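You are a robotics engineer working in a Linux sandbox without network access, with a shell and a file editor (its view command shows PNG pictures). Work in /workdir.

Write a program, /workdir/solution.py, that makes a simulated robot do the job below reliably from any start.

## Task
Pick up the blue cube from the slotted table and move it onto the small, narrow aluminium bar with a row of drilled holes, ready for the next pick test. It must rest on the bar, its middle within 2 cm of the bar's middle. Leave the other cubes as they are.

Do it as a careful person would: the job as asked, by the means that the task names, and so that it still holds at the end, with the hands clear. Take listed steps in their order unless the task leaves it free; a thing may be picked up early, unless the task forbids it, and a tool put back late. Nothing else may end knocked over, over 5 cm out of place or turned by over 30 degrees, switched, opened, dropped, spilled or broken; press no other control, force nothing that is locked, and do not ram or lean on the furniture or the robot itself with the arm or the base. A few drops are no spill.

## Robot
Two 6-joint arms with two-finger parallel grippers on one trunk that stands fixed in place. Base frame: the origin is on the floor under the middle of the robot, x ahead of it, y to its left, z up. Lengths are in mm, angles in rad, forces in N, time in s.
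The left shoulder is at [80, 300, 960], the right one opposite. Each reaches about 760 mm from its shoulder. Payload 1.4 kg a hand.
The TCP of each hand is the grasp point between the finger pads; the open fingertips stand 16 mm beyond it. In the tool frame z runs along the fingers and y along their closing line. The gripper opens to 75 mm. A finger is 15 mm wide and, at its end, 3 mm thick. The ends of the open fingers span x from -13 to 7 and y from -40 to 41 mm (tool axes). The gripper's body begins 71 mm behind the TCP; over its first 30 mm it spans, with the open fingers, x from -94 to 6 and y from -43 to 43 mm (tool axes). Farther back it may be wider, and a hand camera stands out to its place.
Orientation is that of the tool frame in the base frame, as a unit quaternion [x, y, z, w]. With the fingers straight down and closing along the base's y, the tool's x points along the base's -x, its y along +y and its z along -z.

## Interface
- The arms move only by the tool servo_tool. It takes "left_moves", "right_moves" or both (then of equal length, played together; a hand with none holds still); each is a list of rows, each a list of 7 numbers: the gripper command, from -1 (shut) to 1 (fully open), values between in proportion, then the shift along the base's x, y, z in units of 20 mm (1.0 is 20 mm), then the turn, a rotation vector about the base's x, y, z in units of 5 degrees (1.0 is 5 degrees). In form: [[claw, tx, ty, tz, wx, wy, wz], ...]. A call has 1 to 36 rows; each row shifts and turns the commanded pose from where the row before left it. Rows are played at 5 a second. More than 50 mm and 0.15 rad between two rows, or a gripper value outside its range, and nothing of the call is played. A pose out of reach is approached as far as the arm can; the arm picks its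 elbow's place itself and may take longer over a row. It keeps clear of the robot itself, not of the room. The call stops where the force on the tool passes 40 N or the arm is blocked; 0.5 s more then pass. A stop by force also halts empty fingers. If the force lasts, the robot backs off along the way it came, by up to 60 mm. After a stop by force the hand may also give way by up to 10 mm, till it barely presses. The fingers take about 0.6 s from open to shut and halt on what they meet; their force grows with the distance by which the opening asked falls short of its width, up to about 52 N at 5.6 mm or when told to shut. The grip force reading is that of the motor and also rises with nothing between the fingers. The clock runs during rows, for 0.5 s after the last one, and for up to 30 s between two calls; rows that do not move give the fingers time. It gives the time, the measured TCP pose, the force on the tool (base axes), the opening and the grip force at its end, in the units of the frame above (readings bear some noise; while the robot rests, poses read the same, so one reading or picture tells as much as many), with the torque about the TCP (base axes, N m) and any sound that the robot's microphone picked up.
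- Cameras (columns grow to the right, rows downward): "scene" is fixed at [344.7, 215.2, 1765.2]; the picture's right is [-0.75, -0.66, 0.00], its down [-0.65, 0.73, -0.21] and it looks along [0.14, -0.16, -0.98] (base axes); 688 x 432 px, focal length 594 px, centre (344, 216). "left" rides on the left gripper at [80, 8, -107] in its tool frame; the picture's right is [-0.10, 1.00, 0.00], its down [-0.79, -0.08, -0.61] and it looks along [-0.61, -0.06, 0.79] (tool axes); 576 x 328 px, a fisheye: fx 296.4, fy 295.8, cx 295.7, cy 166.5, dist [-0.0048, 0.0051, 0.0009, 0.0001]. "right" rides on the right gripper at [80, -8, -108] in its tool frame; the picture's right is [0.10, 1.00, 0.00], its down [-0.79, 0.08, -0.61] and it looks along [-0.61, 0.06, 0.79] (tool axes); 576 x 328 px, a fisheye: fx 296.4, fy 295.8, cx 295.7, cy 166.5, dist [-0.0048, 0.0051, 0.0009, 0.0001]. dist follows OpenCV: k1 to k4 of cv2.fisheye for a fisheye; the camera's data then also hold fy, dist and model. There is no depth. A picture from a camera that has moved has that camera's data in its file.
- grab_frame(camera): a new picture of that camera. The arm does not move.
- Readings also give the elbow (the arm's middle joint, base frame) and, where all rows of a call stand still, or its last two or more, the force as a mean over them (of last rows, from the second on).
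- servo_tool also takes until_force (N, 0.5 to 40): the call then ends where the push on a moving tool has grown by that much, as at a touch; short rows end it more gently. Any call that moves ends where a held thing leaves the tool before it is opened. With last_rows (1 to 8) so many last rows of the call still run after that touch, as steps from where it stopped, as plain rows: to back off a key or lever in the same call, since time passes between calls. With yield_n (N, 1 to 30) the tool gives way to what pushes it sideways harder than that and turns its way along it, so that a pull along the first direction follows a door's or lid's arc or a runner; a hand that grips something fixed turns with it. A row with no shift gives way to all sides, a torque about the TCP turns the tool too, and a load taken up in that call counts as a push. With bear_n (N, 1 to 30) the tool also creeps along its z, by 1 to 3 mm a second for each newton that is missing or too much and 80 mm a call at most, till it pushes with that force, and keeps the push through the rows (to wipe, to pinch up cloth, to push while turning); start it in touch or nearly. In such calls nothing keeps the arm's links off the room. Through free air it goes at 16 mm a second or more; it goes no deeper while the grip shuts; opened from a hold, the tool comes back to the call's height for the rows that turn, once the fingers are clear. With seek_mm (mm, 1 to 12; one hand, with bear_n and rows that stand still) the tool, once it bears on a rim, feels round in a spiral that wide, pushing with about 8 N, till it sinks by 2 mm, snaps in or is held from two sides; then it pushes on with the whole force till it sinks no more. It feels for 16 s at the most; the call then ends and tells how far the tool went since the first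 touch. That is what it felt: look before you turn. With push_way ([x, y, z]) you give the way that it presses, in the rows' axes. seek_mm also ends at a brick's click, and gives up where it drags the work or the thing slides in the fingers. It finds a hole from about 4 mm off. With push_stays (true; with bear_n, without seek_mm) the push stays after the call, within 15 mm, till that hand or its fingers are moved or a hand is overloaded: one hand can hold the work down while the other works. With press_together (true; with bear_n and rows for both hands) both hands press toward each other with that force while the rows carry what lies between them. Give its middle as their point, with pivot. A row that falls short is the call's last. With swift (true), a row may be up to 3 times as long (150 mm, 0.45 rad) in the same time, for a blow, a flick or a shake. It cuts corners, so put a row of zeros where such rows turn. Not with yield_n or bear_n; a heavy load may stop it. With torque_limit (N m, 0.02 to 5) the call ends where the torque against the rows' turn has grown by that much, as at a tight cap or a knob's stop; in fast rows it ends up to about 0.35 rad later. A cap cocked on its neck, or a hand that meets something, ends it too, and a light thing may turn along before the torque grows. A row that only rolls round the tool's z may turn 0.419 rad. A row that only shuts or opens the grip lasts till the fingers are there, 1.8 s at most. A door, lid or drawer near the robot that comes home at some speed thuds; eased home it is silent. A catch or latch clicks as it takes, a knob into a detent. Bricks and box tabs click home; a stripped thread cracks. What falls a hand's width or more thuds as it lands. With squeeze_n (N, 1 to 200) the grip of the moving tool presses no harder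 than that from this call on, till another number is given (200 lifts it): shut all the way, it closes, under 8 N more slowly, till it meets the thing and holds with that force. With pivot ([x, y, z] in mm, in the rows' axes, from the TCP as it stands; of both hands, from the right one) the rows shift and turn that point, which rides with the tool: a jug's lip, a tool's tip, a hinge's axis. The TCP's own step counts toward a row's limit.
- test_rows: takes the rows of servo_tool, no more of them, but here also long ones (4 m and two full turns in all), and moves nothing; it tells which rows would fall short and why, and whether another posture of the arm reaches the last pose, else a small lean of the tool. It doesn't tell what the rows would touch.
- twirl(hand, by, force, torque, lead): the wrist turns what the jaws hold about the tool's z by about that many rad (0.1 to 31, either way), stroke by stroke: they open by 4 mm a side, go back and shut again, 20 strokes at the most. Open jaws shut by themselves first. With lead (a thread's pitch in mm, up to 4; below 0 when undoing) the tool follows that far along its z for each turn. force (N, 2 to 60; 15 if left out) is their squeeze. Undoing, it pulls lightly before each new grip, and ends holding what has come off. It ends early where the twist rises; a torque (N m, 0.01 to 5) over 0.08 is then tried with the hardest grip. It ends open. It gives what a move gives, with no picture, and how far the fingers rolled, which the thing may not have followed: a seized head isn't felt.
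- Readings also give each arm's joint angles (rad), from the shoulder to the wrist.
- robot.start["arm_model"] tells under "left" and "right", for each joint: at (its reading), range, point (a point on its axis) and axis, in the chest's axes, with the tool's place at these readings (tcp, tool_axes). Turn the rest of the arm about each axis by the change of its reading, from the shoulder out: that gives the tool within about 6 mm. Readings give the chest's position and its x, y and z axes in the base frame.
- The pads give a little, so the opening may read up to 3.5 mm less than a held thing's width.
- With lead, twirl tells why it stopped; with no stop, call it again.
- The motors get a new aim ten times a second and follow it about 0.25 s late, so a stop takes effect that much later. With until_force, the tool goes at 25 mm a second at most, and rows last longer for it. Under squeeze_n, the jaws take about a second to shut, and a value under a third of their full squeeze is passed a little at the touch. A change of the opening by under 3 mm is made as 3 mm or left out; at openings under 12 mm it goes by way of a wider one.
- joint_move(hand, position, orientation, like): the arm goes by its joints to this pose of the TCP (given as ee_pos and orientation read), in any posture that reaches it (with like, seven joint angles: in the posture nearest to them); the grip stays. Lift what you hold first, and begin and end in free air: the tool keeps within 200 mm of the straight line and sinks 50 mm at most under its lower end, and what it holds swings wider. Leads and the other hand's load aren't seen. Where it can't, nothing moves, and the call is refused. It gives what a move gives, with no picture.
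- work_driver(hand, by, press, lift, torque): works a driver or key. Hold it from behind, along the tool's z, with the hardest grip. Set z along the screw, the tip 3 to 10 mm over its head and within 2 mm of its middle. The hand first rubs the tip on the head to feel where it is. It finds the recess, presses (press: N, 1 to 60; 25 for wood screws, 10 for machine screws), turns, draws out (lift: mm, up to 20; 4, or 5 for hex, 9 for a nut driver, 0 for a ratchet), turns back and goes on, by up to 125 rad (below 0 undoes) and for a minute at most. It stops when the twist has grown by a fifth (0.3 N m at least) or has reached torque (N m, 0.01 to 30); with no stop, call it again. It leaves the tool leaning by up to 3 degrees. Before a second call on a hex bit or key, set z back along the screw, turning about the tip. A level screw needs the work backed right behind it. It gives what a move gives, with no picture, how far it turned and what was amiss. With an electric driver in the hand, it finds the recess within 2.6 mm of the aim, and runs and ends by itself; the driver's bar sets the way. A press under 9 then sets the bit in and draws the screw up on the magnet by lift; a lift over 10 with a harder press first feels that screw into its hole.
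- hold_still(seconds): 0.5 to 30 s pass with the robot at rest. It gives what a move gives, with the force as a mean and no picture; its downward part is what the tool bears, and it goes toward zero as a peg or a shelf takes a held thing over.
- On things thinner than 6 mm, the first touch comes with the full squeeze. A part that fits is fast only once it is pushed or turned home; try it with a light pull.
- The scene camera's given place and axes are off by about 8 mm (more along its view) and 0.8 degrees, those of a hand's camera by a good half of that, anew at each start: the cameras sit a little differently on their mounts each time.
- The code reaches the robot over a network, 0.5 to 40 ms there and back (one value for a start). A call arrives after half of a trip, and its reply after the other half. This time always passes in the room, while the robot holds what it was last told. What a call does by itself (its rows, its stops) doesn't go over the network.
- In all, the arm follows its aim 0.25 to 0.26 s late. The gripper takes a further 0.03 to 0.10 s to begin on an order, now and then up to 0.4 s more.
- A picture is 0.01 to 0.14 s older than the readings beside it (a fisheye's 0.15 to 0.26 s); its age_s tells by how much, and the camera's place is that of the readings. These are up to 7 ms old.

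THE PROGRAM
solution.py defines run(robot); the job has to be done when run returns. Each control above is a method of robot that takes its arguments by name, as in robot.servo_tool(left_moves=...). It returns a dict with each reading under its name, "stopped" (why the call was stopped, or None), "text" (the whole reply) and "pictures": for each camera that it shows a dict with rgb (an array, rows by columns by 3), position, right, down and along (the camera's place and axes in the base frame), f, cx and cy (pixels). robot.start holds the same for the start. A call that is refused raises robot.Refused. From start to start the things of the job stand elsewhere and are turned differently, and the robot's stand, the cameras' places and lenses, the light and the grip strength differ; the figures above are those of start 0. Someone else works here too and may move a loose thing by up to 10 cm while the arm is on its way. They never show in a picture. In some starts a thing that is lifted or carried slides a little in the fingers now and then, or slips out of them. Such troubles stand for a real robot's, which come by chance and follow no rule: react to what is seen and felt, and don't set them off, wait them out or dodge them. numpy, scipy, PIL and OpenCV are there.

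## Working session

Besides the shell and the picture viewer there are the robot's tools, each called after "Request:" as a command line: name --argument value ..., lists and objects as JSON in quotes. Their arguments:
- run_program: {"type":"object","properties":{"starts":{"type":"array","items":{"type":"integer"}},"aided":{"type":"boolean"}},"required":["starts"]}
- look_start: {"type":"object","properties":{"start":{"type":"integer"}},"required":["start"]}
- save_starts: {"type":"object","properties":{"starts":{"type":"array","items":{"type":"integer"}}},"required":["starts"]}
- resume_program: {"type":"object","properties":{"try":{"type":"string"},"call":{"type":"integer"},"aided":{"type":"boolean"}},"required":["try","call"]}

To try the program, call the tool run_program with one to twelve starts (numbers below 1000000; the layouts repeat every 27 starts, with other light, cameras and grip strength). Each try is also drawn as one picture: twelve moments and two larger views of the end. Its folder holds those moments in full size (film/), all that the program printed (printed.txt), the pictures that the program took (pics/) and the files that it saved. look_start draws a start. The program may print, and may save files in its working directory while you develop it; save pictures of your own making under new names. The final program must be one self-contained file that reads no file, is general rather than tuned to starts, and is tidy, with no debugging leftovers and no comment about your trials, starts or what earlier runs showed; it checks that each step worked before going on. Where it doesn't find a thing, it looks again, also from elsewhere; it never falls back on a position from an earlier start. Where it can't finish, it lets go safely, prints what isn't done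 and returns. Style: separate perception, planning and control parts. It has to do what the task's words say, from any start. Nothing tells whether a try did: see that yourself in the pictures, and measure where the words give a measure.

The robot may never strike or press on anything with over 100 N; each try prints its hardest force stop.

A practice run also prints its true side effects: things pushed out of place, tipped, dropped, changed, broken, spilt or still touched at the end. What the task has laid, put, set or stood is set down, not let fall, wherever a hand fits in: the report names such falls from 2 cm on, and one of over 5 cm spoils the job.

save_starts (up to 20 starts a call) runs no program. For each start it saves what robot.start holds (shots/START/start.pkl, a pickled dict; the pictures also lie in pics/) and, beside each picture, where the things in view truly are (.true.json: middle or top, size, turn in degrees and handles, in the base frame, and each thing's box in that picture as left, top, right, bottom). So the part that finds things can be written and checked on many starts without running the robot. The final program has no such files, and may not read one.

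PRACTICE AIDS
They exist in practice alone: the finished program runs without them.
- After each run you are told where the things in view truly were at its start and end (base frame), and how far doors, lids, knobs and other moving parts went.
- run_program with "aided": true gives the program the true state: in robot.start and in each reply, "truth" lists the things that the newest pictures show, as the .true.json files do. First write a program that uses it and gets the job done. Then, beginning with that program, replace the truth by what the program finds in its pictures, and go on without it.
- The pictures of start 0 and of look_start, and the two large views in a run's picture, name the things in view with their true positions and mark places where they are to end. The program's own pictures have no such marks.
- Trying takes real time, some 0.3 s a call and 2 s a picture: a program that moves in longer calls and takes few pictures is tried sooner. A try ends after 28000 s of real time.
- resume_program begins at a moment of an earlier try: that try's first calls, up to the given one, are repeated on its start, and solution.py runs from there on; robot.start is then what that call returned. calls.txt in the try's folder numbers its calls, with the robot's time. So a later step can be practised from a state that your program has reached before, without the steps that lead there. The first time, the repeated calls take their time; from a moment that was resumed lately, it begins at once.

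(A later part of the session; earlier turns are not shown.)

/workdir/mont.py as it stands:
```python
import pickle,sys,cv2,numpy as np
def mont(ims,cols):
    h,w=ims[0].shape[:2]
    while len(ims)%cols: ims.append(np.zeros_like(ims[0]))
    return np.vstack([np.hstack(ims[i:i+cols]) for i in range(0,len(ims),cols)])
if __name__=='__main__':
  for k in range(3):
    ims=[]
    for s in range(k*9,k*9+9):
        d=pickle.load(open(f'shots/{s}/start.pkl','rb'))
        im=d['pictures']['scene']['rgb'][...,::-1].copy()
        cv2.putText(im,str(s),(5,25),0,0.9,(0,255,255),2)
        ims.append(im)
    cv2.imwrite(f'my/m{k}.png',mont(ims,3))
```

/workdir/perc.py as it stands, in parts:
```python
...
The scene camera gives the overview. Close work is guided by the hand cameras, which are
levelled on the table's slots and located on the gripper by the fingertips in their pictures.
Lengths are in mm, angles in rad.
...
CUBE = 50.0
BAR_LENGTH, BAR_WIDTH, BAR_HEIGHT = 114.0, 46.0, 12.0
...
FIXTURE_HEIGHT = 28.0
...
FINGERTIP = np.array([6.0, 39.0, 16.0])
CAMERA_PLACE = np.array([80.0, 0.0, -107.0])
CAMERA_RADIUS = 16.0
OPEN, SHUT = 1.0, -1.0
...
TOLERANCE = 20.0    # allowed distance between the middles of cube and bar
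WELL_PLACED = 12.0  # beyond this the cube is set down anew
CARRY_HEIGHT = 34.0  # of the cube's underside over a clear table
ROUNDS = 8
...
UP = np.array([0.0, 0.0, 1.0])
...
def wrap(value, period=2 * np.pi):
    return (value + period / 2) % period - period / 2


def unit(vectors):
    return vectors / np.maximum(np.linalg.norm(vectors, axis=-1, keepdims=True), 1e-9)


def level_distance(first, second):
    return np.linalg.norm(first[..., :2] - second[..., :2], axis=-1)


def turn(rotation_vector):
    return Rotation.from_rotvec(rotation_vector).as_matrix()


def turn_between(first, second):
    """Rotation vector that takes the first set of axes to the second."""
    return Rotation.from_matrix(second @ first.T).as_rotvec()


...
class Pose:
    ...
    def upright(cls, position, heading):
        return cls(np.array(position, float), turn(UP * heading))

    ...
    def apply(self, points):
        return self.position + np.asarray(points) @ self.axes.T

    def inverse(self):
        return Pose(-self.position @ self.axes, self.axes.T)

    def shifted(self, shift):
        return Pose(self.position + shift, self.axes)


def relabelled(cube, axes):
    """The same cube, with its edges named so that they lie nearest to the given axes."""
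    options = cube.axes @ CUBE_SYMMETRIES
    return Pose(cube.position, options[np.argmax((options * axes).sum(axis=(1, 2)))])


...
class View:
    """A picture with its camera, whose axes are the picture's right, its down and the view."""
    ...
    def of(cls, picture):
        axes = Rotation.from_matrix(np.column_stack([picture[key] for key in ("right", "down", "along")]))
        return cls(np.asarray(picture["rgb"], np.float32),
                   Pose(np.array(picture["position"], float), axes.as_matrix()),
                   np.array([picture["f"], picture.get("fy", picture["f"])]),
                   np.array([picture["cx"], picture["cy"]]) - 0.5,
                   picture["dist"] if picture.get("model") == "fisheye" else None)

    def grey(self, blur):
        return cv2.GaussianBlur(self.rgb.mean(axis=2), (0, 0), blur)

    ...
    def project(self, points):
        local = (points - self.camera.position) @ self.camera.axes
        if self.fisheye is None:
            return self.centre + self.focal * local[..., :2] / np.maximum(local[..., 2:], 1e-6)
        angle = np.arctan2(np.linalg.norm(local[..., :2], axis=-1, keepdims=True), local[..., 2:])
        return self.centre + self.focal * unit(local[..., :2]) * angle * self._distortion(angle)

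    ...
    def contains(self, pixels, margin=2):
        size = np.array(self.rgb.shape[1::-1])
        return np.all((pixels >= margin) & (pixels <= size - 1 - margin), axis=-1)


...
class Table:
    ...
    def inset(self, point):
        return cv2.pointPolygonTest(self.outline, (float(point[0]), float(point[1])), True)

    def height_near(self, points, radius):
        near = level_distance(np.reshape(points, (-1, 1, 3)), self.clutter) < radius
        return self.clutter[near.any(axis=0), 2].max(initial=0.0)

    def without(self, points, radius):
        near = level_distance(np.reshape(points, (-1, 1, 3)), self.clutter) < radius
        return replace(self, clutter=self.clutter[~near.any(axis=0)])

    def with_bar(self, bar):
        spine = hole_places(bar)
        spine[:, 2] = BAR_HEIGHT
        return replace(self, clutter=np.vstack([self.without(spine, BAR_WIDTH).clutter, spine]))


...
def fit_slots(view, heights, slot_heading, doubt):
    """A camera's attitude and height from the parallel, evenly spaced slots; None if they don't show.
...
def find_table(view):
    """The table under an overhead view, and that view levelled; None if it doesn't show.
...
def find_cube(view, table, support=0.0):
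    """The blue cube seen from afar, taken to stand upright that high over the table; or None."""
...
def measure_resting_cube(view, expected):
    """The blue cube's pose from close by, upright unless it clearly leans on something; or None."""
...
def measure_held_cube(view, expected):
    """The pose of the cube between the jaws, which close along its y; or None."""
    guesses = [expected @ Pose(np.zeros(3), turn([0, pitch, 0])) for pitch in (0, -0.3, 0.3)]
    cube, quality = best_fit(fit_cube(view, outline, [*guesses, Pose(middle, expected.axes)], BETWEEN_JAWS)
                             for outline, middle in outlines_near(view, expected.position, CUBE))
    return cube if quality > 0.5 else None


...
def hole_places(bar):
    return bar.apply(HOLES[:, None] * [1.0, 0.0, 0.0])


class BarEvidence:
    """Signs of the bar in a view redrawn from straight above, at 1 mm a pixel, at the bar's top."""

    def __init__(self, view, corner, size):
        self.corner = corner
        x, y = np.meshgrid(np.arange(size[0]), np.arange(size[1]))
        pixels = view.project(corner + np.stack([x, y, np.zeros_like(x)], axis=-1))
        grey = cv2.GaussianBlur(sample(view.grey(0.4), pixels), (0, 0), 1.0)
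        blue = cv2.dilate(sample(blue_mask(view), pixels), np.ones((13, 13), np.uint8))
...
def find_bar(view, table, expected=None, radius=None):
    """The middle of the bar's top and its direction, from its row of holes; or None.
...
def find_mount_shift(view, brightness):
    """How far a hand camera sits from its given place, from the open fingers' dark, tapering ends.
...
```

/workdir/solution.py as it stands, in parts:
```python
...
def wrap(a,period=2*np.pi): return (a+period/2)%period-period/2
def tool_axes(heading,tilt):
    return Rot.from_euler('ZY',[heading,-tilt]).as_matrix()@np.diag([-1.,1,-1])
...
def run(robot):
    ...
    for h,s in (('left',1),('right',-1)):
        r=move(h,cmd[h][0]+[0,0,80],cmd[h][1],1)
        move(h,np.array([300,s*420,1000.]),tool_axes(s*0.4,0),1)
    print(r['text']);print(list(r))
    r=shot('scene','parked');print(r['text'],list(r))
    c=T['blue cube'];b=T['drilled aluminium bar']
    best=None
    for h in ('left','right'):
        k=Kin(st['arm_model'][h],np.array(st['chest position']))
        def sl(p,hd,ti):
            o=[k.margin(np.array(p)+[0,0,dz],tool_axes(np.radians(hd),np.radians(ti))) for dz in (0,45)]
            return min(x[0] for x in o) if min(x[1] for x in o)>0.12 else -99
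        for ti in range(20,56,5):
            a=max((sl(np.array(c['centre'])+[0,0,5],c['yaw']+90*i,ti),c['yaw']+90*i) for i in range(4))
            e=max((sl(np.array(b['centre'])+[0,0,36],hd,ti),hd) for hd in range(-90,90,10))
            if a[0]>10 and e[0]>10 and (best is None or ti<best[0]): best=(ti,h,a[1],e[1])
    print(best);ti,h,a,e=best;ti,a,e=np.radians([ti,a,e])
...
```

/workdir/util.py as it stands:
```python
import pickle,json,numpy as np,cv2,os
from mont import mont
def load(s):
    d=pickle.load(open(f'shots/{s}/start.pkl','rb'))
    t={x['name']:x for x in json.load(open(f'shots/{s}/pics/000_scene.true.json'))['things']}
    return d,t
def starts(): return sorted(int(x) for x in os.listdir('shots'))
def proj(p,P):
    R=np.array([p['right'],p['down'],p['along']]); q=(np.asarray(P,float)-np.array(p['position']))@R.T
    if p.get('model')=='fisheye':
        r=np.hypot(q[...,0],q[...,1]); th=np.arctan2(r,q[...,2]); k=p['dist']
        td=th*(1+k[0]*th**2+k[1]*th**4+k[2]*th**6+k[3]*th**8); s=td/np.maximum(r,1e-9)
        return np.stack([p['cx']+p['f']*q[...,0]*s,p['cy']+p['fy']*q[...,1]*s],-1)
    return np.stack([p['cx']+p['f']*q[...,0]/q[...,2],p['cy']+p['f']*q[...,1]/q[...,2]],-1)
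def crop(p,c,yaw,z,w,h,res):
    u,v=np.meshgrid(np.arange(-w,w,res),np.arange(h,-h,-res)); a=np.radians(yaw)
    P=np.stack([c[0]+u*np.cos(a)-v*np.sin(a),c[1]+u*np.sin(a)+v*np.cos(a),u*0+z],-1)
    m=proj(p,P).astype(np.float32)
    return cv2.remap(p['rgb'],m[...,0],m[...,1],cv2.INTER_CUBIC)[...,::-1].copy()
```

```bash
cd /workdir; sed -i 's/^BETWEEN_JAWS = .*/BETWEEN_JAWS = np.array([0.02, 0.1, 0.02, 80, 10, 300])/' src/b_perc.py
cat > src/c_plan.py <<'E'
# ======================================================================================
# Planning
# ======================================================================================

TILTS = np.radians([5, 15, 20, 25, 30, 35, 40, 44, 48, 51, 54, 57])
EASY_TILT = math.radians(25)
PLANNED_SLACK, LEAST_SLACK = 12.0, 4.0  # spare reach asked of a plan, and of a move
RELAY_COST = 45.0


class Arm:
    """An arm's reach, and how its true tool pose differs from the one that its motors report."""

    def __init__(self, name, model, chest):
        self.name = name
        joints, axes = chest + np.array(model["point"]), np.array(model["axis"])
        tool = Pose(chest + model["tcp"], np.array(model["tool_axes"]).T)
        wrist = joints[6] + axes[6] * ((joints[5] - joints[6]) @ axes[6])
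        self.base = np.array([*joints[0, :2], joints[1, 2]])
        self._wrist = tool.inverse().apply(wrist)
        self._links = np.linalg.norm(np.diff([self.base, *joints[[1, 3, 4]], wrist], axis=0), axis=1)
        self._senses = np.sign([axes[0, 2], axes[1, 1], axes[3, 1], axes[4, 1], axes[5, 0], axes[6, 2]])
        self._travel = np.delete(np.array(model["range"]).T - model["at"], 2, axis=1)
        self._rest = self._posture(tool)[0]
        self._twist = np.zeros(3)  # turns with the arm about its base
        self._rise = 0.0

    def _posture(self, tool):
        """Joint angles, up to fixed offsets, and how much farther the elbow could stretch."""
        offset, upper, fore, hand = self._links
        x, y, z = tool.apply(self._wrist) - self.base
        bearing = math.atan2(y, x)
        ahead = math.cos(bearing) * tool.axes[0] + math.sin(bearing) * tool.axes[1]
        aside = math.cos(bearing) * tool.axes[1] - math.sin(bearing) * tool.axes[0]
        pitch = math.atan2(-ahead[2], -tool.axes[2, 2])
        swing, roll = math.atan2(aside[2], math.hypot(*aside[:2])), math.atan2(-aside[0], aside[1])
        out, up = math.hypot(x, y) - offset + hand * math.sin(pitch), z + hand * math.cos(pitch)
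        span = math.hypot(out, up)
        elbow = math.acos(max(-1.0, min(1.0, (span ** 2 - upper ** 2 - fore ** 2) / (2 * upper * fore))))
        shoulder = -math.atan2(up, out) - math.atan2(fore * math.sin(elbow), upper + fore * math.cos(elbow))
        return np.array([bearing, shoulder, elbow, pitch - shoulder - elbow, swing, roll]), upper + fore - span

    def bearing(self, point):
        return math.atan2(point[1] - self.base[1], point[0] - self.base[0])

    def _correction(self, point):
        bearing, (x, y, z) = self.bearing(point), self._twist
        return turn([x * math.cos(bearing) - y * math.sin(bearing), x * math.sin(bearing) + y * math.cos(bearing), z])

    def learn(self, reported, true):
        self._twist = turn(-UP * self.bearing(true.position)) @ turn_between(reported.axes, true.axes)
        self._rise = true.position[2] - reported.position[2]

    def as_true(self, tool):
        return Pose(tool.position + UP * self._rise, self._correction(tool.position) @ tool.axes)

    def as_reported(self, tool):
        return Pose(tool.position - UP * self._rise, self._correction(tool.position).T @ tool.axes)

    def slack(self, tool):
        """Spare reach at a true tool pose; 0.01 rad to a joint's stop counts as 1 mm."""
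        angles, stretch = self._posture(self.as_reported(tool))
        moved = self._senses * wrap(angles - self._rest)
        return min(stretch, 100 * min((moved - self._travel[0]).min(), (self._travel[1] - moved).min()))


@dataclass(frozen=True)
class Choice:
    cost: float
    pose: Pose
    arm: Arm


def cheapest(choices):
    return min((choice for choice in choices if choice and choice.cost < math.inf),
               key=lambda choice: choice.cost, default=None)


def grasp_on_cube(tilt):
    """The tool's pose in the cube's frame, its fingers tilted forward from straight down."""
    axes = turn([0, -tilt, 0]) @ np.diag([-1.0, 1.0, -1.0])
    rise = CAMERA_RADIUS + 14 - CUBE / 2 - (axes @ CAMERA_PLACE)[2]
    return Pose(np.array([np.interp(tilt, (0.6, 0.9), (0, -6)), 0, np.clip(rise, 2, 12)]), axes)


GRASPS = [(tilt, grasp_on_cube(tilt)) for tilt in TILTS]


def backed_off(tool, distance):
    return tool.shifted(-tool.axes[:, 2] * distance)


def hovering(tool, rise=70.0):
    """Raised and drawn back, so that the hand camera keeps the tool's place in view."""
    back = -unit(tool.axes[:, 2] - 0.2 * tool.axes[:, 0])
    return tool.shifted(rise * np.array([*back[:2] / max(back[2], 0.6), 1.0]))


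def pose_cost(arm, tool, table, slack_needed):
    """How awkward it is to take or leave the cube with the tool there; infinite if it can't be done."""
    slack = arm.slack(tool.shifted(UP * CARRY_HEIGHT))
    camera = tool.apply(CAMERA_PLACE)
    headroom = camera[2] - CAMERA_RADIUS - table.z
    if slack < slack_needed or headroom < 8 or min(arm.slack(tool), arm.slack(hovering(tool))) < LEAST_SLACK:
        return math.inf
    camera_crowded = table.height_near(camera, 50) > headroom - 8
    fingers_crowded = table.height_near(tool.apply([FINGERTIP, FINGERTIP * [1, -1, 1]]), 25) > BAR_HEIGHT
    return 200 / slack + 150 * camera_crowded + 60 * fingers_crowded


def plan_set_down(arm, grasp, bar, table, slack_needed):
    """The best pose of the cube on the bar, square with it where the reach allows."""
    bearing = arm.bearing(bar.position)
    choices = []
    for skew in np.radians(np.arange(0, 360, 10)):
        aside = abs(wrap(bar.heading + skew - bearing))
        if aside < 1.0:
            cube = Pose.upright(bar.position + UP * CUBE / 2, bar.heading + skew)
            cost = pose_cost(arm, cube @ grasp, table, slack_needed) + 8 * abs(wrap(skew, np.pi / 2)) + 2 * aside
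            choices.append(Choice(cost, cube, arm))
    return cheapest(choices)


def delivery_costs(arms, bar, table, otherwise):
    """For each arm and tilt, what it takes to get a cube so held onto the bar."""
    costs = {}
    for arm, (tilt, grasp) in product(arms, GRASPS):
        set_down = plan_set_down(arm, grasp, bar, table, LEAST_SLACK + 2)
        costs[arm, tilt] = min(set_down.cost, otherwise) if set_down else otherwise
    return costs


def plan_grasp(arms, cube, table, onward_costs):
    """The best arm and tool pose for taking the cube, given what each hold costs from there on."""
    choices = []
    for arm, quarter in product(arms, range(4)):
        side = cube @ Pose.upright(np.zeros(3), quarter * np.pi / 2)
        aside = abs(wrap(side.heading - arm.bearing(cube.position)))
        for tilt, grasp in GRASPS:
            if aside < 1.7 and onward_costs[arm, tilt] < math.inf:
                tool = side @ grasp
                cost = pose_cost(arm, tool, table, LEAST_SLACK) + 120 * (tilt - EASY_TILT) ** 2 + 5 * aside
                choices.append(Choice(cost + onward_costs[arm, tilt], tool, arm))
    return cheapest(choices)


def free_spots(table, around, radius):
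    """Places for the cube's middle on the clear table, well inside its edges."""
    steps = np.arange(-radius, radius + 1, 50)
    spots = (np.array([around[0] + x, around[1] + y, table.z + CUBE / 2]) for x, y in product(steps, steps))
    return [spot for spot in spots if table.inset(spot) > 40 and not table.height_near(spot, 85)]


def table_set_downs(arm, grasp, table, around, radius):
    for spot, aside in product(free_spots(table, around, radius), np.radians([-30, -15, 0, 15, 30])):
        cube = Pose.upright(spot, arm.bearing(spot) + aside)
        cost = pose_cost(arm, cube @ grasp, table, PLANNED_SLACK) + 0.03 * level_distance(spot, around)
        if cost < math.inf:
            yield Choice(cost, cube, arm)


def plan_relay(arm, grasp, cube, arms, bar, table):
    """A pose on the table from which the cube can be taken anew and brought to the bar."""
    onward_costs = delivery_costs(arms, bar, table, math.inf)
    choices = []
    for choice in table_set_downs(arm, grasp, table, cube.position, 400):
        onward = plan_grasp(arms, choice.pose, table, onward_costs)
        choices.append(onward and replace(choice, cost=choice.cost + onward.cost))
    return cheapest(choices)


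def at_height(cube, table, height):
    """The cube with its underside that high over the table."""
    return cube.shifted(UP * (table.z + height + CUBE / 2 - cube.position[2]))


def plan_carry(start, end, grasp, table):
    """Tool poses that raise the cube just clear of all on its way and then take it over the end pose."""
    height, swing = CARRY_HEIGHT, wrap(end.heading - start.heading)
    for part in np.linspace(0, 1, 15):
        cube = Pose.upright(start.position + part * (end.position - start.position), start.heading + part * swing)
        camera = (at_height(cube, table, 0) @ grasp).apply(CAMERA_PLACE)
        headroom = camera[2] - CAMERA_RADIUS - table.z
        height = max(height, table.height_near(cube.position, 60) + 12, table.height_near(camera, 50) + 12 - headroom)
    return [at_height(cube, table, height) @ grasp for cube in (start, end)]


def plan_bar_views(arm, lens, grasp, placed, bar, table):
    """Poses of the held cube near the bar, first those where the hand camera sees its holes best.

    lens is a view of the hand camera, in the tool frame.
    """
    holes = np.vstack([hole_places(bar) + [x, y, 0] for x, y in product((-12, 0, 12), repeat=2)])
    ranked = []
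    for ahead, aside in product(range(-40, 61, 20), range(-80, 81, 20)):
        cube = at_height(placed.shifted(placed.axes @ [ahead, aside, 0]), table, CARRY_HEIGHT)
        tool = cube @ grasp
        if arm.slack(tool) < LEAST_SLACK or table.height_near(cube.position, 60) > FIXTURE_HEIGHT:
            continue
        targets = tool.inverse().apply(holes)
        sight = np.linspace(lens.camera.position, targets, 50)
        through_cube = np.abs(grasp.apply(sight)).max(axis=-1) < CUBE / 2 + 3
        through_fingers = np.all(np.abs(sight - [0, 0, -40]) < [15, 50, 58], axis=-1)
        seen = lens.contains(lens.project(targets), 15) & ~(through_cube | through_fingers).any(axis=0)
        risk = 0.02 * max(0.0, 15 - table.inset(cube.position)) + 0.2 * (table.height_near(cube.position, 50) > BAR_HEIGHT)
        ranked.append((seen.mean() - 0.002 * math.hypot(ahead, aside) - risk, cube))
    views = []
    for _, cube in sorted(ranked, key=lambda entry: -entry[0]):
        if all(level_distance(cube.position, other.position) > 35 for other in views):
            views.append(cube)
    return views[:3]


def posture(arm, outward, distance, z, tilt):
    """A tool pose with the arm swung outward by that angle."""
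    frame = Pose.upright([*arm.base[:2], z], outward * np.sign(arm.base[1]))
    return frame @ Pose(np.array([distance, 0.0, 0.0]), grasp_on_cube(tilt).axes)


def parking_pose(arm):
    return posture(arm, 0.45, 270, arm.base[2] + 40, 0.1)


def lookout_poses(arm, table):
    return [posture(arm, outward, 400, table.z + 125, 0.2) for outward in (0.15, -0.35, -0.85)]


E
cat > src/d_ctrl.py <<'E'
# ======================================================================================
# Control
# ======================================================================================

class Setback(Exception):
    """A step didn't work; the job goes on from a fresh overview."""


class Hand:
    """Moves one gripper in true poses and takes calibrated pictures with its camera."""

    def __init__(self, robot, name):
        self.robot, self.name = robot, name
        self.arm = Arm(name, robot.start["arm_model"][name], np.array(robot.start["chest position"]))
        self.grasp = None  # the tool's pose in the frame of the cube, while that is held
        self.levelled = False
        self.parked = False
        self._read(robot.start)
        self._aim, self._grip = self._reported, OPEN
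        view = View.of(robot.start["pictures"][name])
        self._given_mount = self._reported.inverse() @ view.camera
        self._finger_pictures = []
        self._calibrate_mount(view)

    @property
    def pose(self):
        return self.arm.as_true(self._reported)

    @property
    def cube(self):
        return self.pose @ self.grasp.inverse()

    def _read(self, reply):
        self._reported = Pose(np.array(reply[f"{self.name}_ee_pos"]),
                              Rotation.from_quat(reply[f"{self.name}_orientation"]).as_matrix())
        self.opening = reply[f"{self.name}_grip_width"]

    def _calibrate_mount(self, view):
        self._finger_pictures.append(np.log(view.grey(0.7) + 8))
        shift = find_mount_shift(replace(view, camera=self._given_mount), np.mean(self._finger_pictures, axis=0))
        self.lens = replace(view, camera=self._given_mount.shifted(shift))

    def look(self, table):
        """A new picture in the true frame; the slots in it update what is known of the tool's pose."""
        view = View.of(self.robot.grab_frame(camera=self.name)["pictures"][self.name])
        self._reported = view.camera @ self._given_mount.inverse()
        if self.opening > 74 and len(self._finger_pictures) < 3:
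            self._calibrate_mount(view)
        view = replace(view, camera=self.pose @ self.lens.camera)
        height = view.camera.position[2] - table.z
        spread, doubt = (18, 0.06) if self.levelled else (50, 0.18)
        if height > spread + 25:
            slots = fit_slots(view, np.geomspace(height - spread, height + spread, 50), table.slot_heading, doubt)
            if slots:
                tool = Pose(self.pose.position, slots.correction @ self.pose.axes)
                rise = table.z + slots.height - (tool @ self.lens.camera).position[2]
                self.arm.learn(self._reported, tool.shifted(UP * rise))
                self.levelled = True
        return replace(view, camera=self.pose @ self.lens.camera)

    def _drive(self, shift, rotation=np.zeros(3), step=10.0, pause=1):
        """Shifts and turns the aim evenly, by at most step mm a row, then waits for some rows."""
        count = max(1, math.ceil(max(np.linalg.norm(shift), 230 * np.linalg.norm(rotation)) / step))
        row = np.concatenate([shift / 20, np.degrees(rotation) / 5]) / count
        rows = [[self._grip, *row.tolist()]] * count + [[self._grip] + [0.0] * 6] * pause
        self._aim = Pose(self._aim.position + shift, turn(rotation) @ self._aim.axes)
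        self.parked = False
        for first in range(0, len(rows), 36):
            reply = self.robot.servo_tool(**{f"{self.name}_moves": rows[first:first + 36]})
            self._read(reply)
            if reply["stopped"]:
                self._aim = self._reported
            if self.grasp and self.opening < CUBE - 8:
                self.grasp = None
                raise Setback("the cube slipped out of the fingers")
            if reply["stopped"]:
                raise Setback(f"the {self.name} arm was stopped: {reply['stopped']}")

    def move(self, goal, step=25.0, pause=1):
        goal = self.arm.as_reported(goal)
        self._drive(goal.position - self._aim.position, turn_between(self._aim.axes, goal.axes), step, pause)

    def nudge(self, goal, tolerance=(2.0, 2.0, 2.5)):
        """Makes up for the friction by which the soft joints come to rest off their aim."""
        for _ in range(4):
            error = goal.position - self.pose.position
            if np.all(np.abs(error) < tolerance):
                break
            lead = self._aim.position + error * (np.abs(error) > np.divide(tolerance, 2))
            middle = self.arm.as_reported(goal).position
            self._drive(np.clip(lead, middle - 14, middle + 14) - self._aim.position, step=6.0)

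    def set_grip(self, grip):
        self._grip = grip
        self._drive(np.zeros(3), pause=2)

    def lower_onto_support(self, goal):
        """Lowers the tool in short steps toward the goal, till it no longer follows; gives the height left."""
        stalled, trim = 0.0, np.zeros(2)
        for _ in range(30):
            error = goal.position - self.pose.position
            gap = -error[2]
            if gap < -7 or stalled >= (6 if gap < 4 else 24):
                break
            step = 5.0 if gap > 8 else 3.0
            sideways = np.clip(trim + 0.6 * error[:2], -6, 6) - trim if gap > 3 and not stalled else np.zeros(2)
            trim += sideways
            self._drive(np.array([*sideways, -step]), pause=0)
            sunk = goal.position[2] + gap - self.pose.position[2]
            stalled = stalled + step if sunk < 0.4 * step else 0.0
        return self.pose.position[2] - goal.position[2]

    def let_go(self):
        self.grasp = None
        self.set_grip(OPEN)
        if self.opening < 70:
            self.set_grip(OPEN)

    def park(self, rise):
        """Draws the empty hand back and up by that much, then out of the way."""
        if rise > 0:
            self.move(hovering(self.pose, rise), step=12.0, pause=0)
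        self._grip = OPEN
        self.move(parking_pose(self.arm))
        self.parked = True


class Job:
    def __init__(self, robot):
        self.robot = robot
        self.hands = {name: Hand(robot, name) for name in ("left", "right")}
        self.arms = [hand.arm for hand in self.hands.values()]
        self.table = self.cube = self.bar = None

    def run(self):
        trouble = None
        for rounds_left in reversed(range(ROUNDS)):
            try:
                self.clear_hands()
                self.survey()
                distance = level_distance(self.cube.position, self.bar.position)
                if distance < (WELL_PLACED if rounds_left else TOLERANCE):
                    print(f"Done: the blue cube rests on the bar, {distance:.0f} mm from its middle.")
                    return
                trouble = f"it lies {distance:.0f} mm from the bar's middle"
                if rounds_left:
                    self.deliver(self.pick())
            except (Setback, self.robot.Refused) as setback:
                trouble = setback
                print(f"Setback: {setback}.")
        try:
            self.clear_hands()
        except (Setback, self.robot.Refused) as setback:
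            print(f"The hands may not be clear: {setback}.")
        print(f"Not done: the blue cube isn't known to rest on the bar; {trouble}.")

    def clear_hands(self):
        for hand in self.hands.values():
            if hand.grasp:
                self.put_aside(hand)
            if not hand.parked:
                hand.park(self.table.z + 110 - hand.pose.position[2] if self.table else 80)

    # ---- Looking ---------------------------------------------------------------------

    def overview(self):
        for _ in range(3):
            found = find_table(View.of(self.robot.grab_frame(camera="scene")["pictures"]["scene"]))
            if found:
                return found
        raise Setback("the slotted table isn't seen")

    def viewpoints(self):
        """Views from the scene camera, then from the hands as they sweep over the table."""
        for _ in range(2):
            self.table, view = self.overview()
            yield view
        for hand in self.hands.values():
            for pose in lookout_poses(hand.arm, self.table):
                hand.move(pose, pause=2)
                yield hand.look(self.table)
            self.clear_hands()

    def survey(self):
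        """Finds the table, the bar and the cube afresh."""
        bar = cube = None
        for view in self.viewpoints():
            new_bar = find_bar(view, self.table) or (self.bar and find_bar(view, self.table, self.bar, 35))
            new_cube = find_cube(view, self.table)
            bar = new_bar or bar
            if new_cube and bar and lies_over(new_cube, bar):
                new_cube = find_cube(view, self.table, BAR_HEIGHT)
            cube = new_cube or cube
            if bar and cube:
                self.clear_hands()
                self.bar, self.cube = bar, cube
                self.table = self.table.without(cube.position, CUBE + 5).with_bar(bar)
                return
        raise Setback("the blue cube isn't seen" if bar else "the drilled bar isn't seen")

    def see_cube(self, hand):
        """Measures the resting cube with the hand camera; gives how far it was from where expected."""
        cube = measure_resting_cube(hand.look(self.table), self.cube)
        if cube is None or not hand.levelled:
            raise Setback("the hand camera doesn't show the cube on the table where it was")
        before, self.cube = self.cube, cube
        return level_distance(before.position, cube.position) + CUBE * abs(wrap(cube.heading - before.heading))

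    def see_hold(self, hand):
        """Measures how the cube sits in the fingers; gives the view."""
        view = hand.look(self.table)
        cube = measure_held_cube(view, hand.cube)
        if cube:
            hand.grasp = cube.inverse() @ hand.pose
        return view

    # ---- Picking ---------------------------------------------------------------------

    def plan_pick(self, arms):
        if min(delivery_costs(self.arms, self.bar, self.table, math.inf).values()) == math.inf:
            raise Setback("the bar is out of reach")
        choice = plan_grasp(arms, self.cube, self.table, delivery_costs(arms, self.bar, self.table, RELAY_COST))
        if choice is None:
            raise Setback("the cube is out of reach")
        return self.hands[choice.arm.name], self.cube.inverse() @ choice.pose

    def pick(self):
        """Closes in on the cube, looking at each stage, and grips it; gives the hand that holds it."""
        hand, grasp = self.plan_pick(self.arms)
        for _ in range(4):
            hand.move(hovering(self.cube @ grasp, 70 if hand.levelled else 85), pause=2)
            surprise = self.see_cube(hand)
            _, grasp = self.plan_pick([hand.arm])
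            if surprise < 35 and self.close_in(hand, grasp):
                break
        else:
            raise Setback("the fingers couldn't be lined up with the cube")
        hand.set_grip(SHUT)
        if abs(hand.opening - CUBE) > 5:
            hand.let_go()
            raise Setback("the fingers didn't close squarely on the cube")
        closing = hand.pose.axes[:, 1]
        cube = relabelled(self.cube, np.column_stack([np.cross(closing, UP), closing, UP]))
        hand.grasp = cube.inverse() @ hand.pose
        hand.move(hand.pose.shifted(UP * (self.table.z + CUBE / 2 + CARRY_HEIGHT - cube.position[2])), 8.0, pause=2)
        self.see_hold(hand)
        if hand.cube.position[2] < cube.position[2] + 5:
            hand.let_go()
            raise Setback("the cube didn't come up with the fingers")
        return hand

    def close_in(self, hand, grasp):
        """Brings the open fingers round the cube; False, with them clear of it, if it has moved."""
        hand.move(backed_off(self.cube @ grasp, 60), step=15.0, pause=2)
        if self.see_cube(hand) > 12:
            return False
        goal = self.cube @ grasp
        hand.move(backed_off(goal, 48), step=8.0, pause=0)
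        hand.move(goal.shifted(UP * 3), step=8.0)
        hand.nudge(goal)
        if self.see_cube(hand) > 10:
            hand.move(hovering(hand.pose), step=12.0)
            return False
        goal = self.cube @ grasp
        hand.nudge(goal, (3.0, 3.0, 4.0))
        if np.linalg.norm(goal.position - hand.pose.position) > 12:
            raise Setback("the fingers don't get down round the cube")
        return True

    # ---- Placing ---------------------------------------------------------------------

    def carry(self, hand, cube):
        """Takes the held cube over that pose; gives the view from there."""
        raised, arrived = plan_carry(hand.cube, cube, hand.grasp, self.table)
        if raised.position[2] > hand.pose.position[2] + 8:
            hand.move(raised, step=8.0, pause=0)
        hand.move(arrived, step=14.0, pause=2)
        return self.see_hold(hand)

    def deliver(self, hand):
        """Sets the cube on the bar or, where this hold doesn't reach it, down for a better one."""
        for _ in range(4):
            set_down = plan_set_down(hand.arm, hand.grasp, self.bar, self.table, LEAST_SLACK)
            if set_down is None:
                relay = plan_relay(hand.arm, hand.grasp, hand.cube, self.arms, self.bar, self.table)
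                if relay is None:
                    raise Setback("no free place leads on to the bar")
                self.carry(hand, relay.pose)
                self.set_down(hand, relay.pose)
                return
            placed = self.line_up(hand, set_down.pose)
            if placed:
                self.set_down(hand, placed)
                return
        raise Setback("the cube couldn't be lined up with the bar")

    def note_bar(self, bar):
        moved = level_distance(bar.position, self.bar.position)
        self.bar, self.table = bar, self.table.with_bar(bar)
        return moved

    def line_up(self, hand, placed):
        """Brings the cube over the bar by sight; gives its pose on the bar, or None if a new plan is due."""
        for cube in plan_bar_views(hand.arm, hand.lens, hand.grasp, placed, self.bar, self.table):
            bar = find_bar(self.carry(hand, cube), self.table)
            if bar:
                break
            bar = find_bar(self.overview()[1], self.table)
            if bar and level_distance(bar.position, self.bar.position) > 30:
                break
        else:
            raise Setback("the bar isn't where it was")
        moved = self.note_bar(bar)
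        placed = Pose(bar.position + UP * CUBE / 2, placed.axes)
        if moved > 30 or pose_cost(hand.arm, placed @ hand.grasp, self.table, LEAST_SLACK) == math.inf:
            return None
        bar = find_bar(self.carry(hand, placed), self.table, bar, 10)
        if bar:
            self.note_bar(bar)
            return Pose(bar.position + UP * CUBE / 2, placed.axes)
        return None

    def set_down(self, hand, cube):
        """Lowers the held cube till it rests in that pose, and only then lets go."""
        above = cube.shifted(UP * 12) @ hand.grasp
        hand.move(above, step=6.0)
        hand.nudge(above, (2.5, 2.5, 20.0))
        self.see_hold(hand)
        gap = hand.lower_onto_support(cube @ hand.grasp)
        if not -7 <= gap < 15:
            raise Setback("the cube doesn't come to rest at the expected height")
        hand.let_go()

    def put_aside(self, hand):
        """Sets the held cube down on the nearest free place, failing that right where it is."""
        try:
            self.see_hold(hand)
            spot = cheapest(table_set_downs(hand.arm, hand.grasp, self.table, hand.cube.position, 150))
            if spot:
                self.carry(hand, spot.pose)
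        except Setback as setback:
            print(f"Setback: {setback}.")
        if hand.grasp:
            hand.lower_onto_support(at_height(hand.cube, self.table, 0) @ hand.grasp)
            hand.let_go()


def run(robot):
    Job(robot).run()
E
python3 - <<'E'
p='src/b_perc.py';s=open(p).read()
s=s.replace('''class BarEvidence:''','''def lies_over(cube, bar):
    return np.all(np.abs(bar.inverse().apply(cube.position)[:2]) < [BAR_LENGTH / 2, BAR_WIDTH / 2])


class BarEvidence:''');open(p,'w').write(s)
E
cat > src/z_dev.py <<'E'


# ---- DEV ----
import pickle, time, sys
np.set_printoptions(precision=1, suppress=True, linewidth=200, legacy='1.25')
_run = run
class _Spy:
    def __init__(s, robot):
        s.r = robot; s.start = robot.start; s.Refused = robot.Refused; s.truth = {}; s.out = open('trace.txt', 'w'); s.rec = []; s.n = 0
    def p(s, *a): print(*a, file=s.out, flush=True)
    def stack(s):
        f = sys._getframe(2); o = []
        while f and f.f_code.co_name != 'run': o.append(f.f_code.co_name); f = f.f_back
        return '/'.join(x for x in o[::-1] if x != '_drive')
    def servo_tool(s, **k):
        r = s.r.servo_tool(**k); s.n += 1; h = list(k)[0][:-6]; hand = sys._getframe(1).f_locals['self']
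        s.p(s.n, r['clock'], h[0], s.stack(), 'aim', hand._aim.position, 'err', np.array(r[h + '_ee_pos']) - hand._aim.position, 'tilt %.0f slack %.0f' % (np.degrees(np.arccos(-hand.arm.as_true(hand._aim).axes[2, 2])), hand.arm.slack(hand.arm.as_true(hand._aim))), 'F', r[h + '_force'], r[h + '_grip_width'], r['stopped'] or '', [(a, b) for a, b in r.items() if not a.startswith(('left', 'right', 'chest')) and a not in ('stopped', 'text', 'clock', 'truth', 'pictures')] or '')
        return r
    def grab_frame(s, camera):
        r = s.r.grab_frame(camera=camera); s.n += 1; s.truth = {x['name']: x for x in r.get('truth', [])}; s.cam = camera
        return r
    def __getattr__(s, n): return getattr(s.r, n)
def _watch(name, spy):
    f = globals()[name]
    def g(view, *a):
        t = time.process_time(); o = f(view, *a); t = time.process_time() - t
        def plain(x):
            if isinstance(x, View): return dict(_t='View', rgb=x.rgb.astype(np.uint8), camera=plain(x.camera), focal=x.focal, centre=x.centre, fisheye=x.fisheye)
            if isinstance(x, (Pose, Table, SlotFit)): return dict(_t=type(x).__name__, **x.__dict__)
            return x
        if name == 'fit_slots':
            if o is None: spy.rec.append((name, spy.n, [plain(x) for x in (view, *a)], None, spy.truth))
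            spy.p('   ', spy.n, name, spy.cam, o and (np.degrees(turn_between(np.eye(3), o.correction)), round(o.height, 1), round(o.height - (a[0][0] + a[0][-1]) / 2, 1))); return o
        T = spy.truth.get('drilled aluminium bar' if name == 'find_bar' else 'blue cube'); e = ''
        if T: e = f"true {T['centre']} {T['yaw']} tilt {T['tilt']}"
        if T and o: e += f" ERR {o.position - T['centre']} {wrap(np.degrees(o.heading) - T['yaw'], 90):.1f}"
        spy.p('   ', spy.n, name, spy.cam, o and f'{o.position} {np.degrees(o.heading):.0f} lean {np.degrees(np.arccos(min(1,o.axes[2, 2]))):.1f}', e, '%.1fs' % t)
        spy.rec.append((name, spy.n, [plain(x) for x in (view, *a)], plain(o), spy.truth))
        return o
    globals()[name] = g
def run(robot):
    spy = _Spy(robot)
    for n in ('fit_slots', 'find_cube', 'find_bar', 'measure_resting_cube', 'measure_held_cube'): _watch(n, spy)
    try: _run(spy)
    finally: pickle.dump(spy.rec, open('rec.pkl', 'wb'))
E
cat > build.sh <<'E'
cd /workdir; cat src/a_head.py src/b_perc.py src/c_plan.py src/d_ctrl.py > perc.py
if [ "$1" = dev ]; then cat perc.py src/z_dev.py $2 > solution.py; else cp perc.py solution.py; fi
E
sh build.sh dev
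cat > t6.py <<'E'
from util import *
from perc import *
import time
np.set_printoptions(precision=0,suppress=True,linewidth=200,legacy='1.25')
def tilt(p): return round(np.degrees(np.arccos(-p.axes[2,2])))
for s in range(27):
    d,t=load(s);tb,v=find_table(View.of(d['pictures']['scene']));c=find_cube(v,tb);b=find_bar(v,tb)
    tb=tb.without(c.position,55);k=tb.clutter;tb=replace(tb,clutter=k[(np.abs(k[:,1])<200)|(k[:,0]>640)]).with_bar(b)
    arms=[Arm(h,d['arm_model'][h],np.array(d['chest position'])) for h in('left','right')];t0=time.time()
    dc=delivery_costs(arms,b,tb,RELAY_COST);g=plan_grasp(arms,c,tb,dc);t1=time.time()
    gr=grasp_on_cube(np.radians(tilt(g.pose)));sd=plan_set_down(g.arm,gr,b,tb,LEAST_SLACK)
    o=f'{s} {g.arm.name} tilt {tilt(g.pose)} slack {g.arm.slack(g.pose):.0f} cost {g.cost:.0f} ({t1-t0:.1f}s) '
    if sd: o+=f'direct cost {sd.cost:.0f} slack {g.arm.slack(sd.pose@gr):.0f} skew {np.degrees(wrap(sd.pose.heading-b.heading,np.pi/2)):.0f}'
    else:
        r=plan_relay(g.arm,gr,c,arms,b,tb);t2=time.time();g2=plan_grasp(arms,r.pose,tb,dc);o+=f'relay {c.position} -> {r.pose.position} {g2.arm.name} tilt {tilt(g2.pose)} cost {g2.cost:.0f} ({t2-t1:.1f}s)'
    print(o)
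print([ (a.slack(parking_pose(a)),[a.slack(p) for p in lookout_poses(a,tb)]) for a in arms])
E
python3 t6.py
```

```text
0 left tilt 35 slack 52 cost 16 (0.0s) direct cost 5 slack 56 skew 0
1 right tilt 25 slack 83 cost 9 (0.1s) direct cost 3 slack 88 skew 0
2 left tilt 40 slack 39 cost 20 (0.0s) direct cost 2 slack 109 skew -0
3 right tilt 30 slack 97 cost 9 (0.0s) direct cost 4 slack 80 skew -0
4 left tilt 40 slack 38 cost 21 (0.0s) direct cost 3 slack 117 skew -0
5 right tilt 35 slack 95 cost 12 (0.0s) direct cost 4 slack 66 skew 0
6 left tilt 40 slack 46 cost 17 (0.0s) direct cost 3 slack 113 skew 0
7 right tilt 30 slack 82 cost 13 (0.0s) direct cost 7 slack 56 skew -10
8 right tilt 30 slack 55 cost 11 (0.1s) direct cost 3 slack 83 skew 0
9 left tilt 40 slack 35 cost 20 (0.0s) direct cost 2 slack 129 skew -0
10 right tilt 30 slack 90 cost 12 (0.0s) direct cost 4 slack 57 skew 0
11 right tilt 35 slack 67 cost 10 (0.0s) direct cost 2 slack 108 skew 0
12 right tilt 44 slack 117 cost 26 (0.0s) direct cost 11 slack 39 skew -30
13 left tilt 40 slack 46 cost 18 (0.0s) direct cost 3 slack 121 skew 0
14 left tilt 35 slack 67 cost 11 (0.0s) direct cost 4 slack 93 skew 0
15 left tilt 51 slack 26 cost 43 (0.0s) direct cost 5 slack 54 skew 0
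16 right tilt 48 slack 119 cost 31 (0.0s) direct cost 8 slack 34 skew 0
17 left tilt 44 slack 33 cost 27 (0.0s) direct cost 3 slack 84 skew -0
18 right tilt 35 slack 67 cost 14 (0.0s) direct cost 4 slack 80 skew 0
19 right tilt 30 slack 110 cost 7 (0.0s) direct cost 4 slack 81 skew -0
20 right tilt 48 slack 27 cost 80 (0.0s) relay [ 640. -120.  877.] -> [490.  30. 877.] left tilt 30 cost 9 (0.3s)
21 right tilt 54 slack 29 cost 149 (0.0s) relay [ 665. -101.  875.] -> [465.  -1. 875.] left tilt 30 cost 9 (0.4s)
22 left tilt 44 slack 46 cost 22 (0.0s) direct cost 2 slack 109 skew 0
23 left tilt 51 slack 34 cost 44 (0.0s) direct cost 10 slack 47 skew 30
24 right tilt 35 slack 85 cost 13 (0.0s) direct cost 5 slack 50 skew -0
25 right tilt 40 slack 80 cost 19 (0.0s) direct cost 6 slack 47 skew 0
26 left tilt 35 slack 47 cost 14 (0.0s) direct cost 4 slack 91 skew 0
[(22.547798892610516, [30.175503107038494, 30.175503107038626, 30.175503107038626]), (22.52261656031893, [30.147595794221548, 30.147595794221548, 30.147595794221548])]
```

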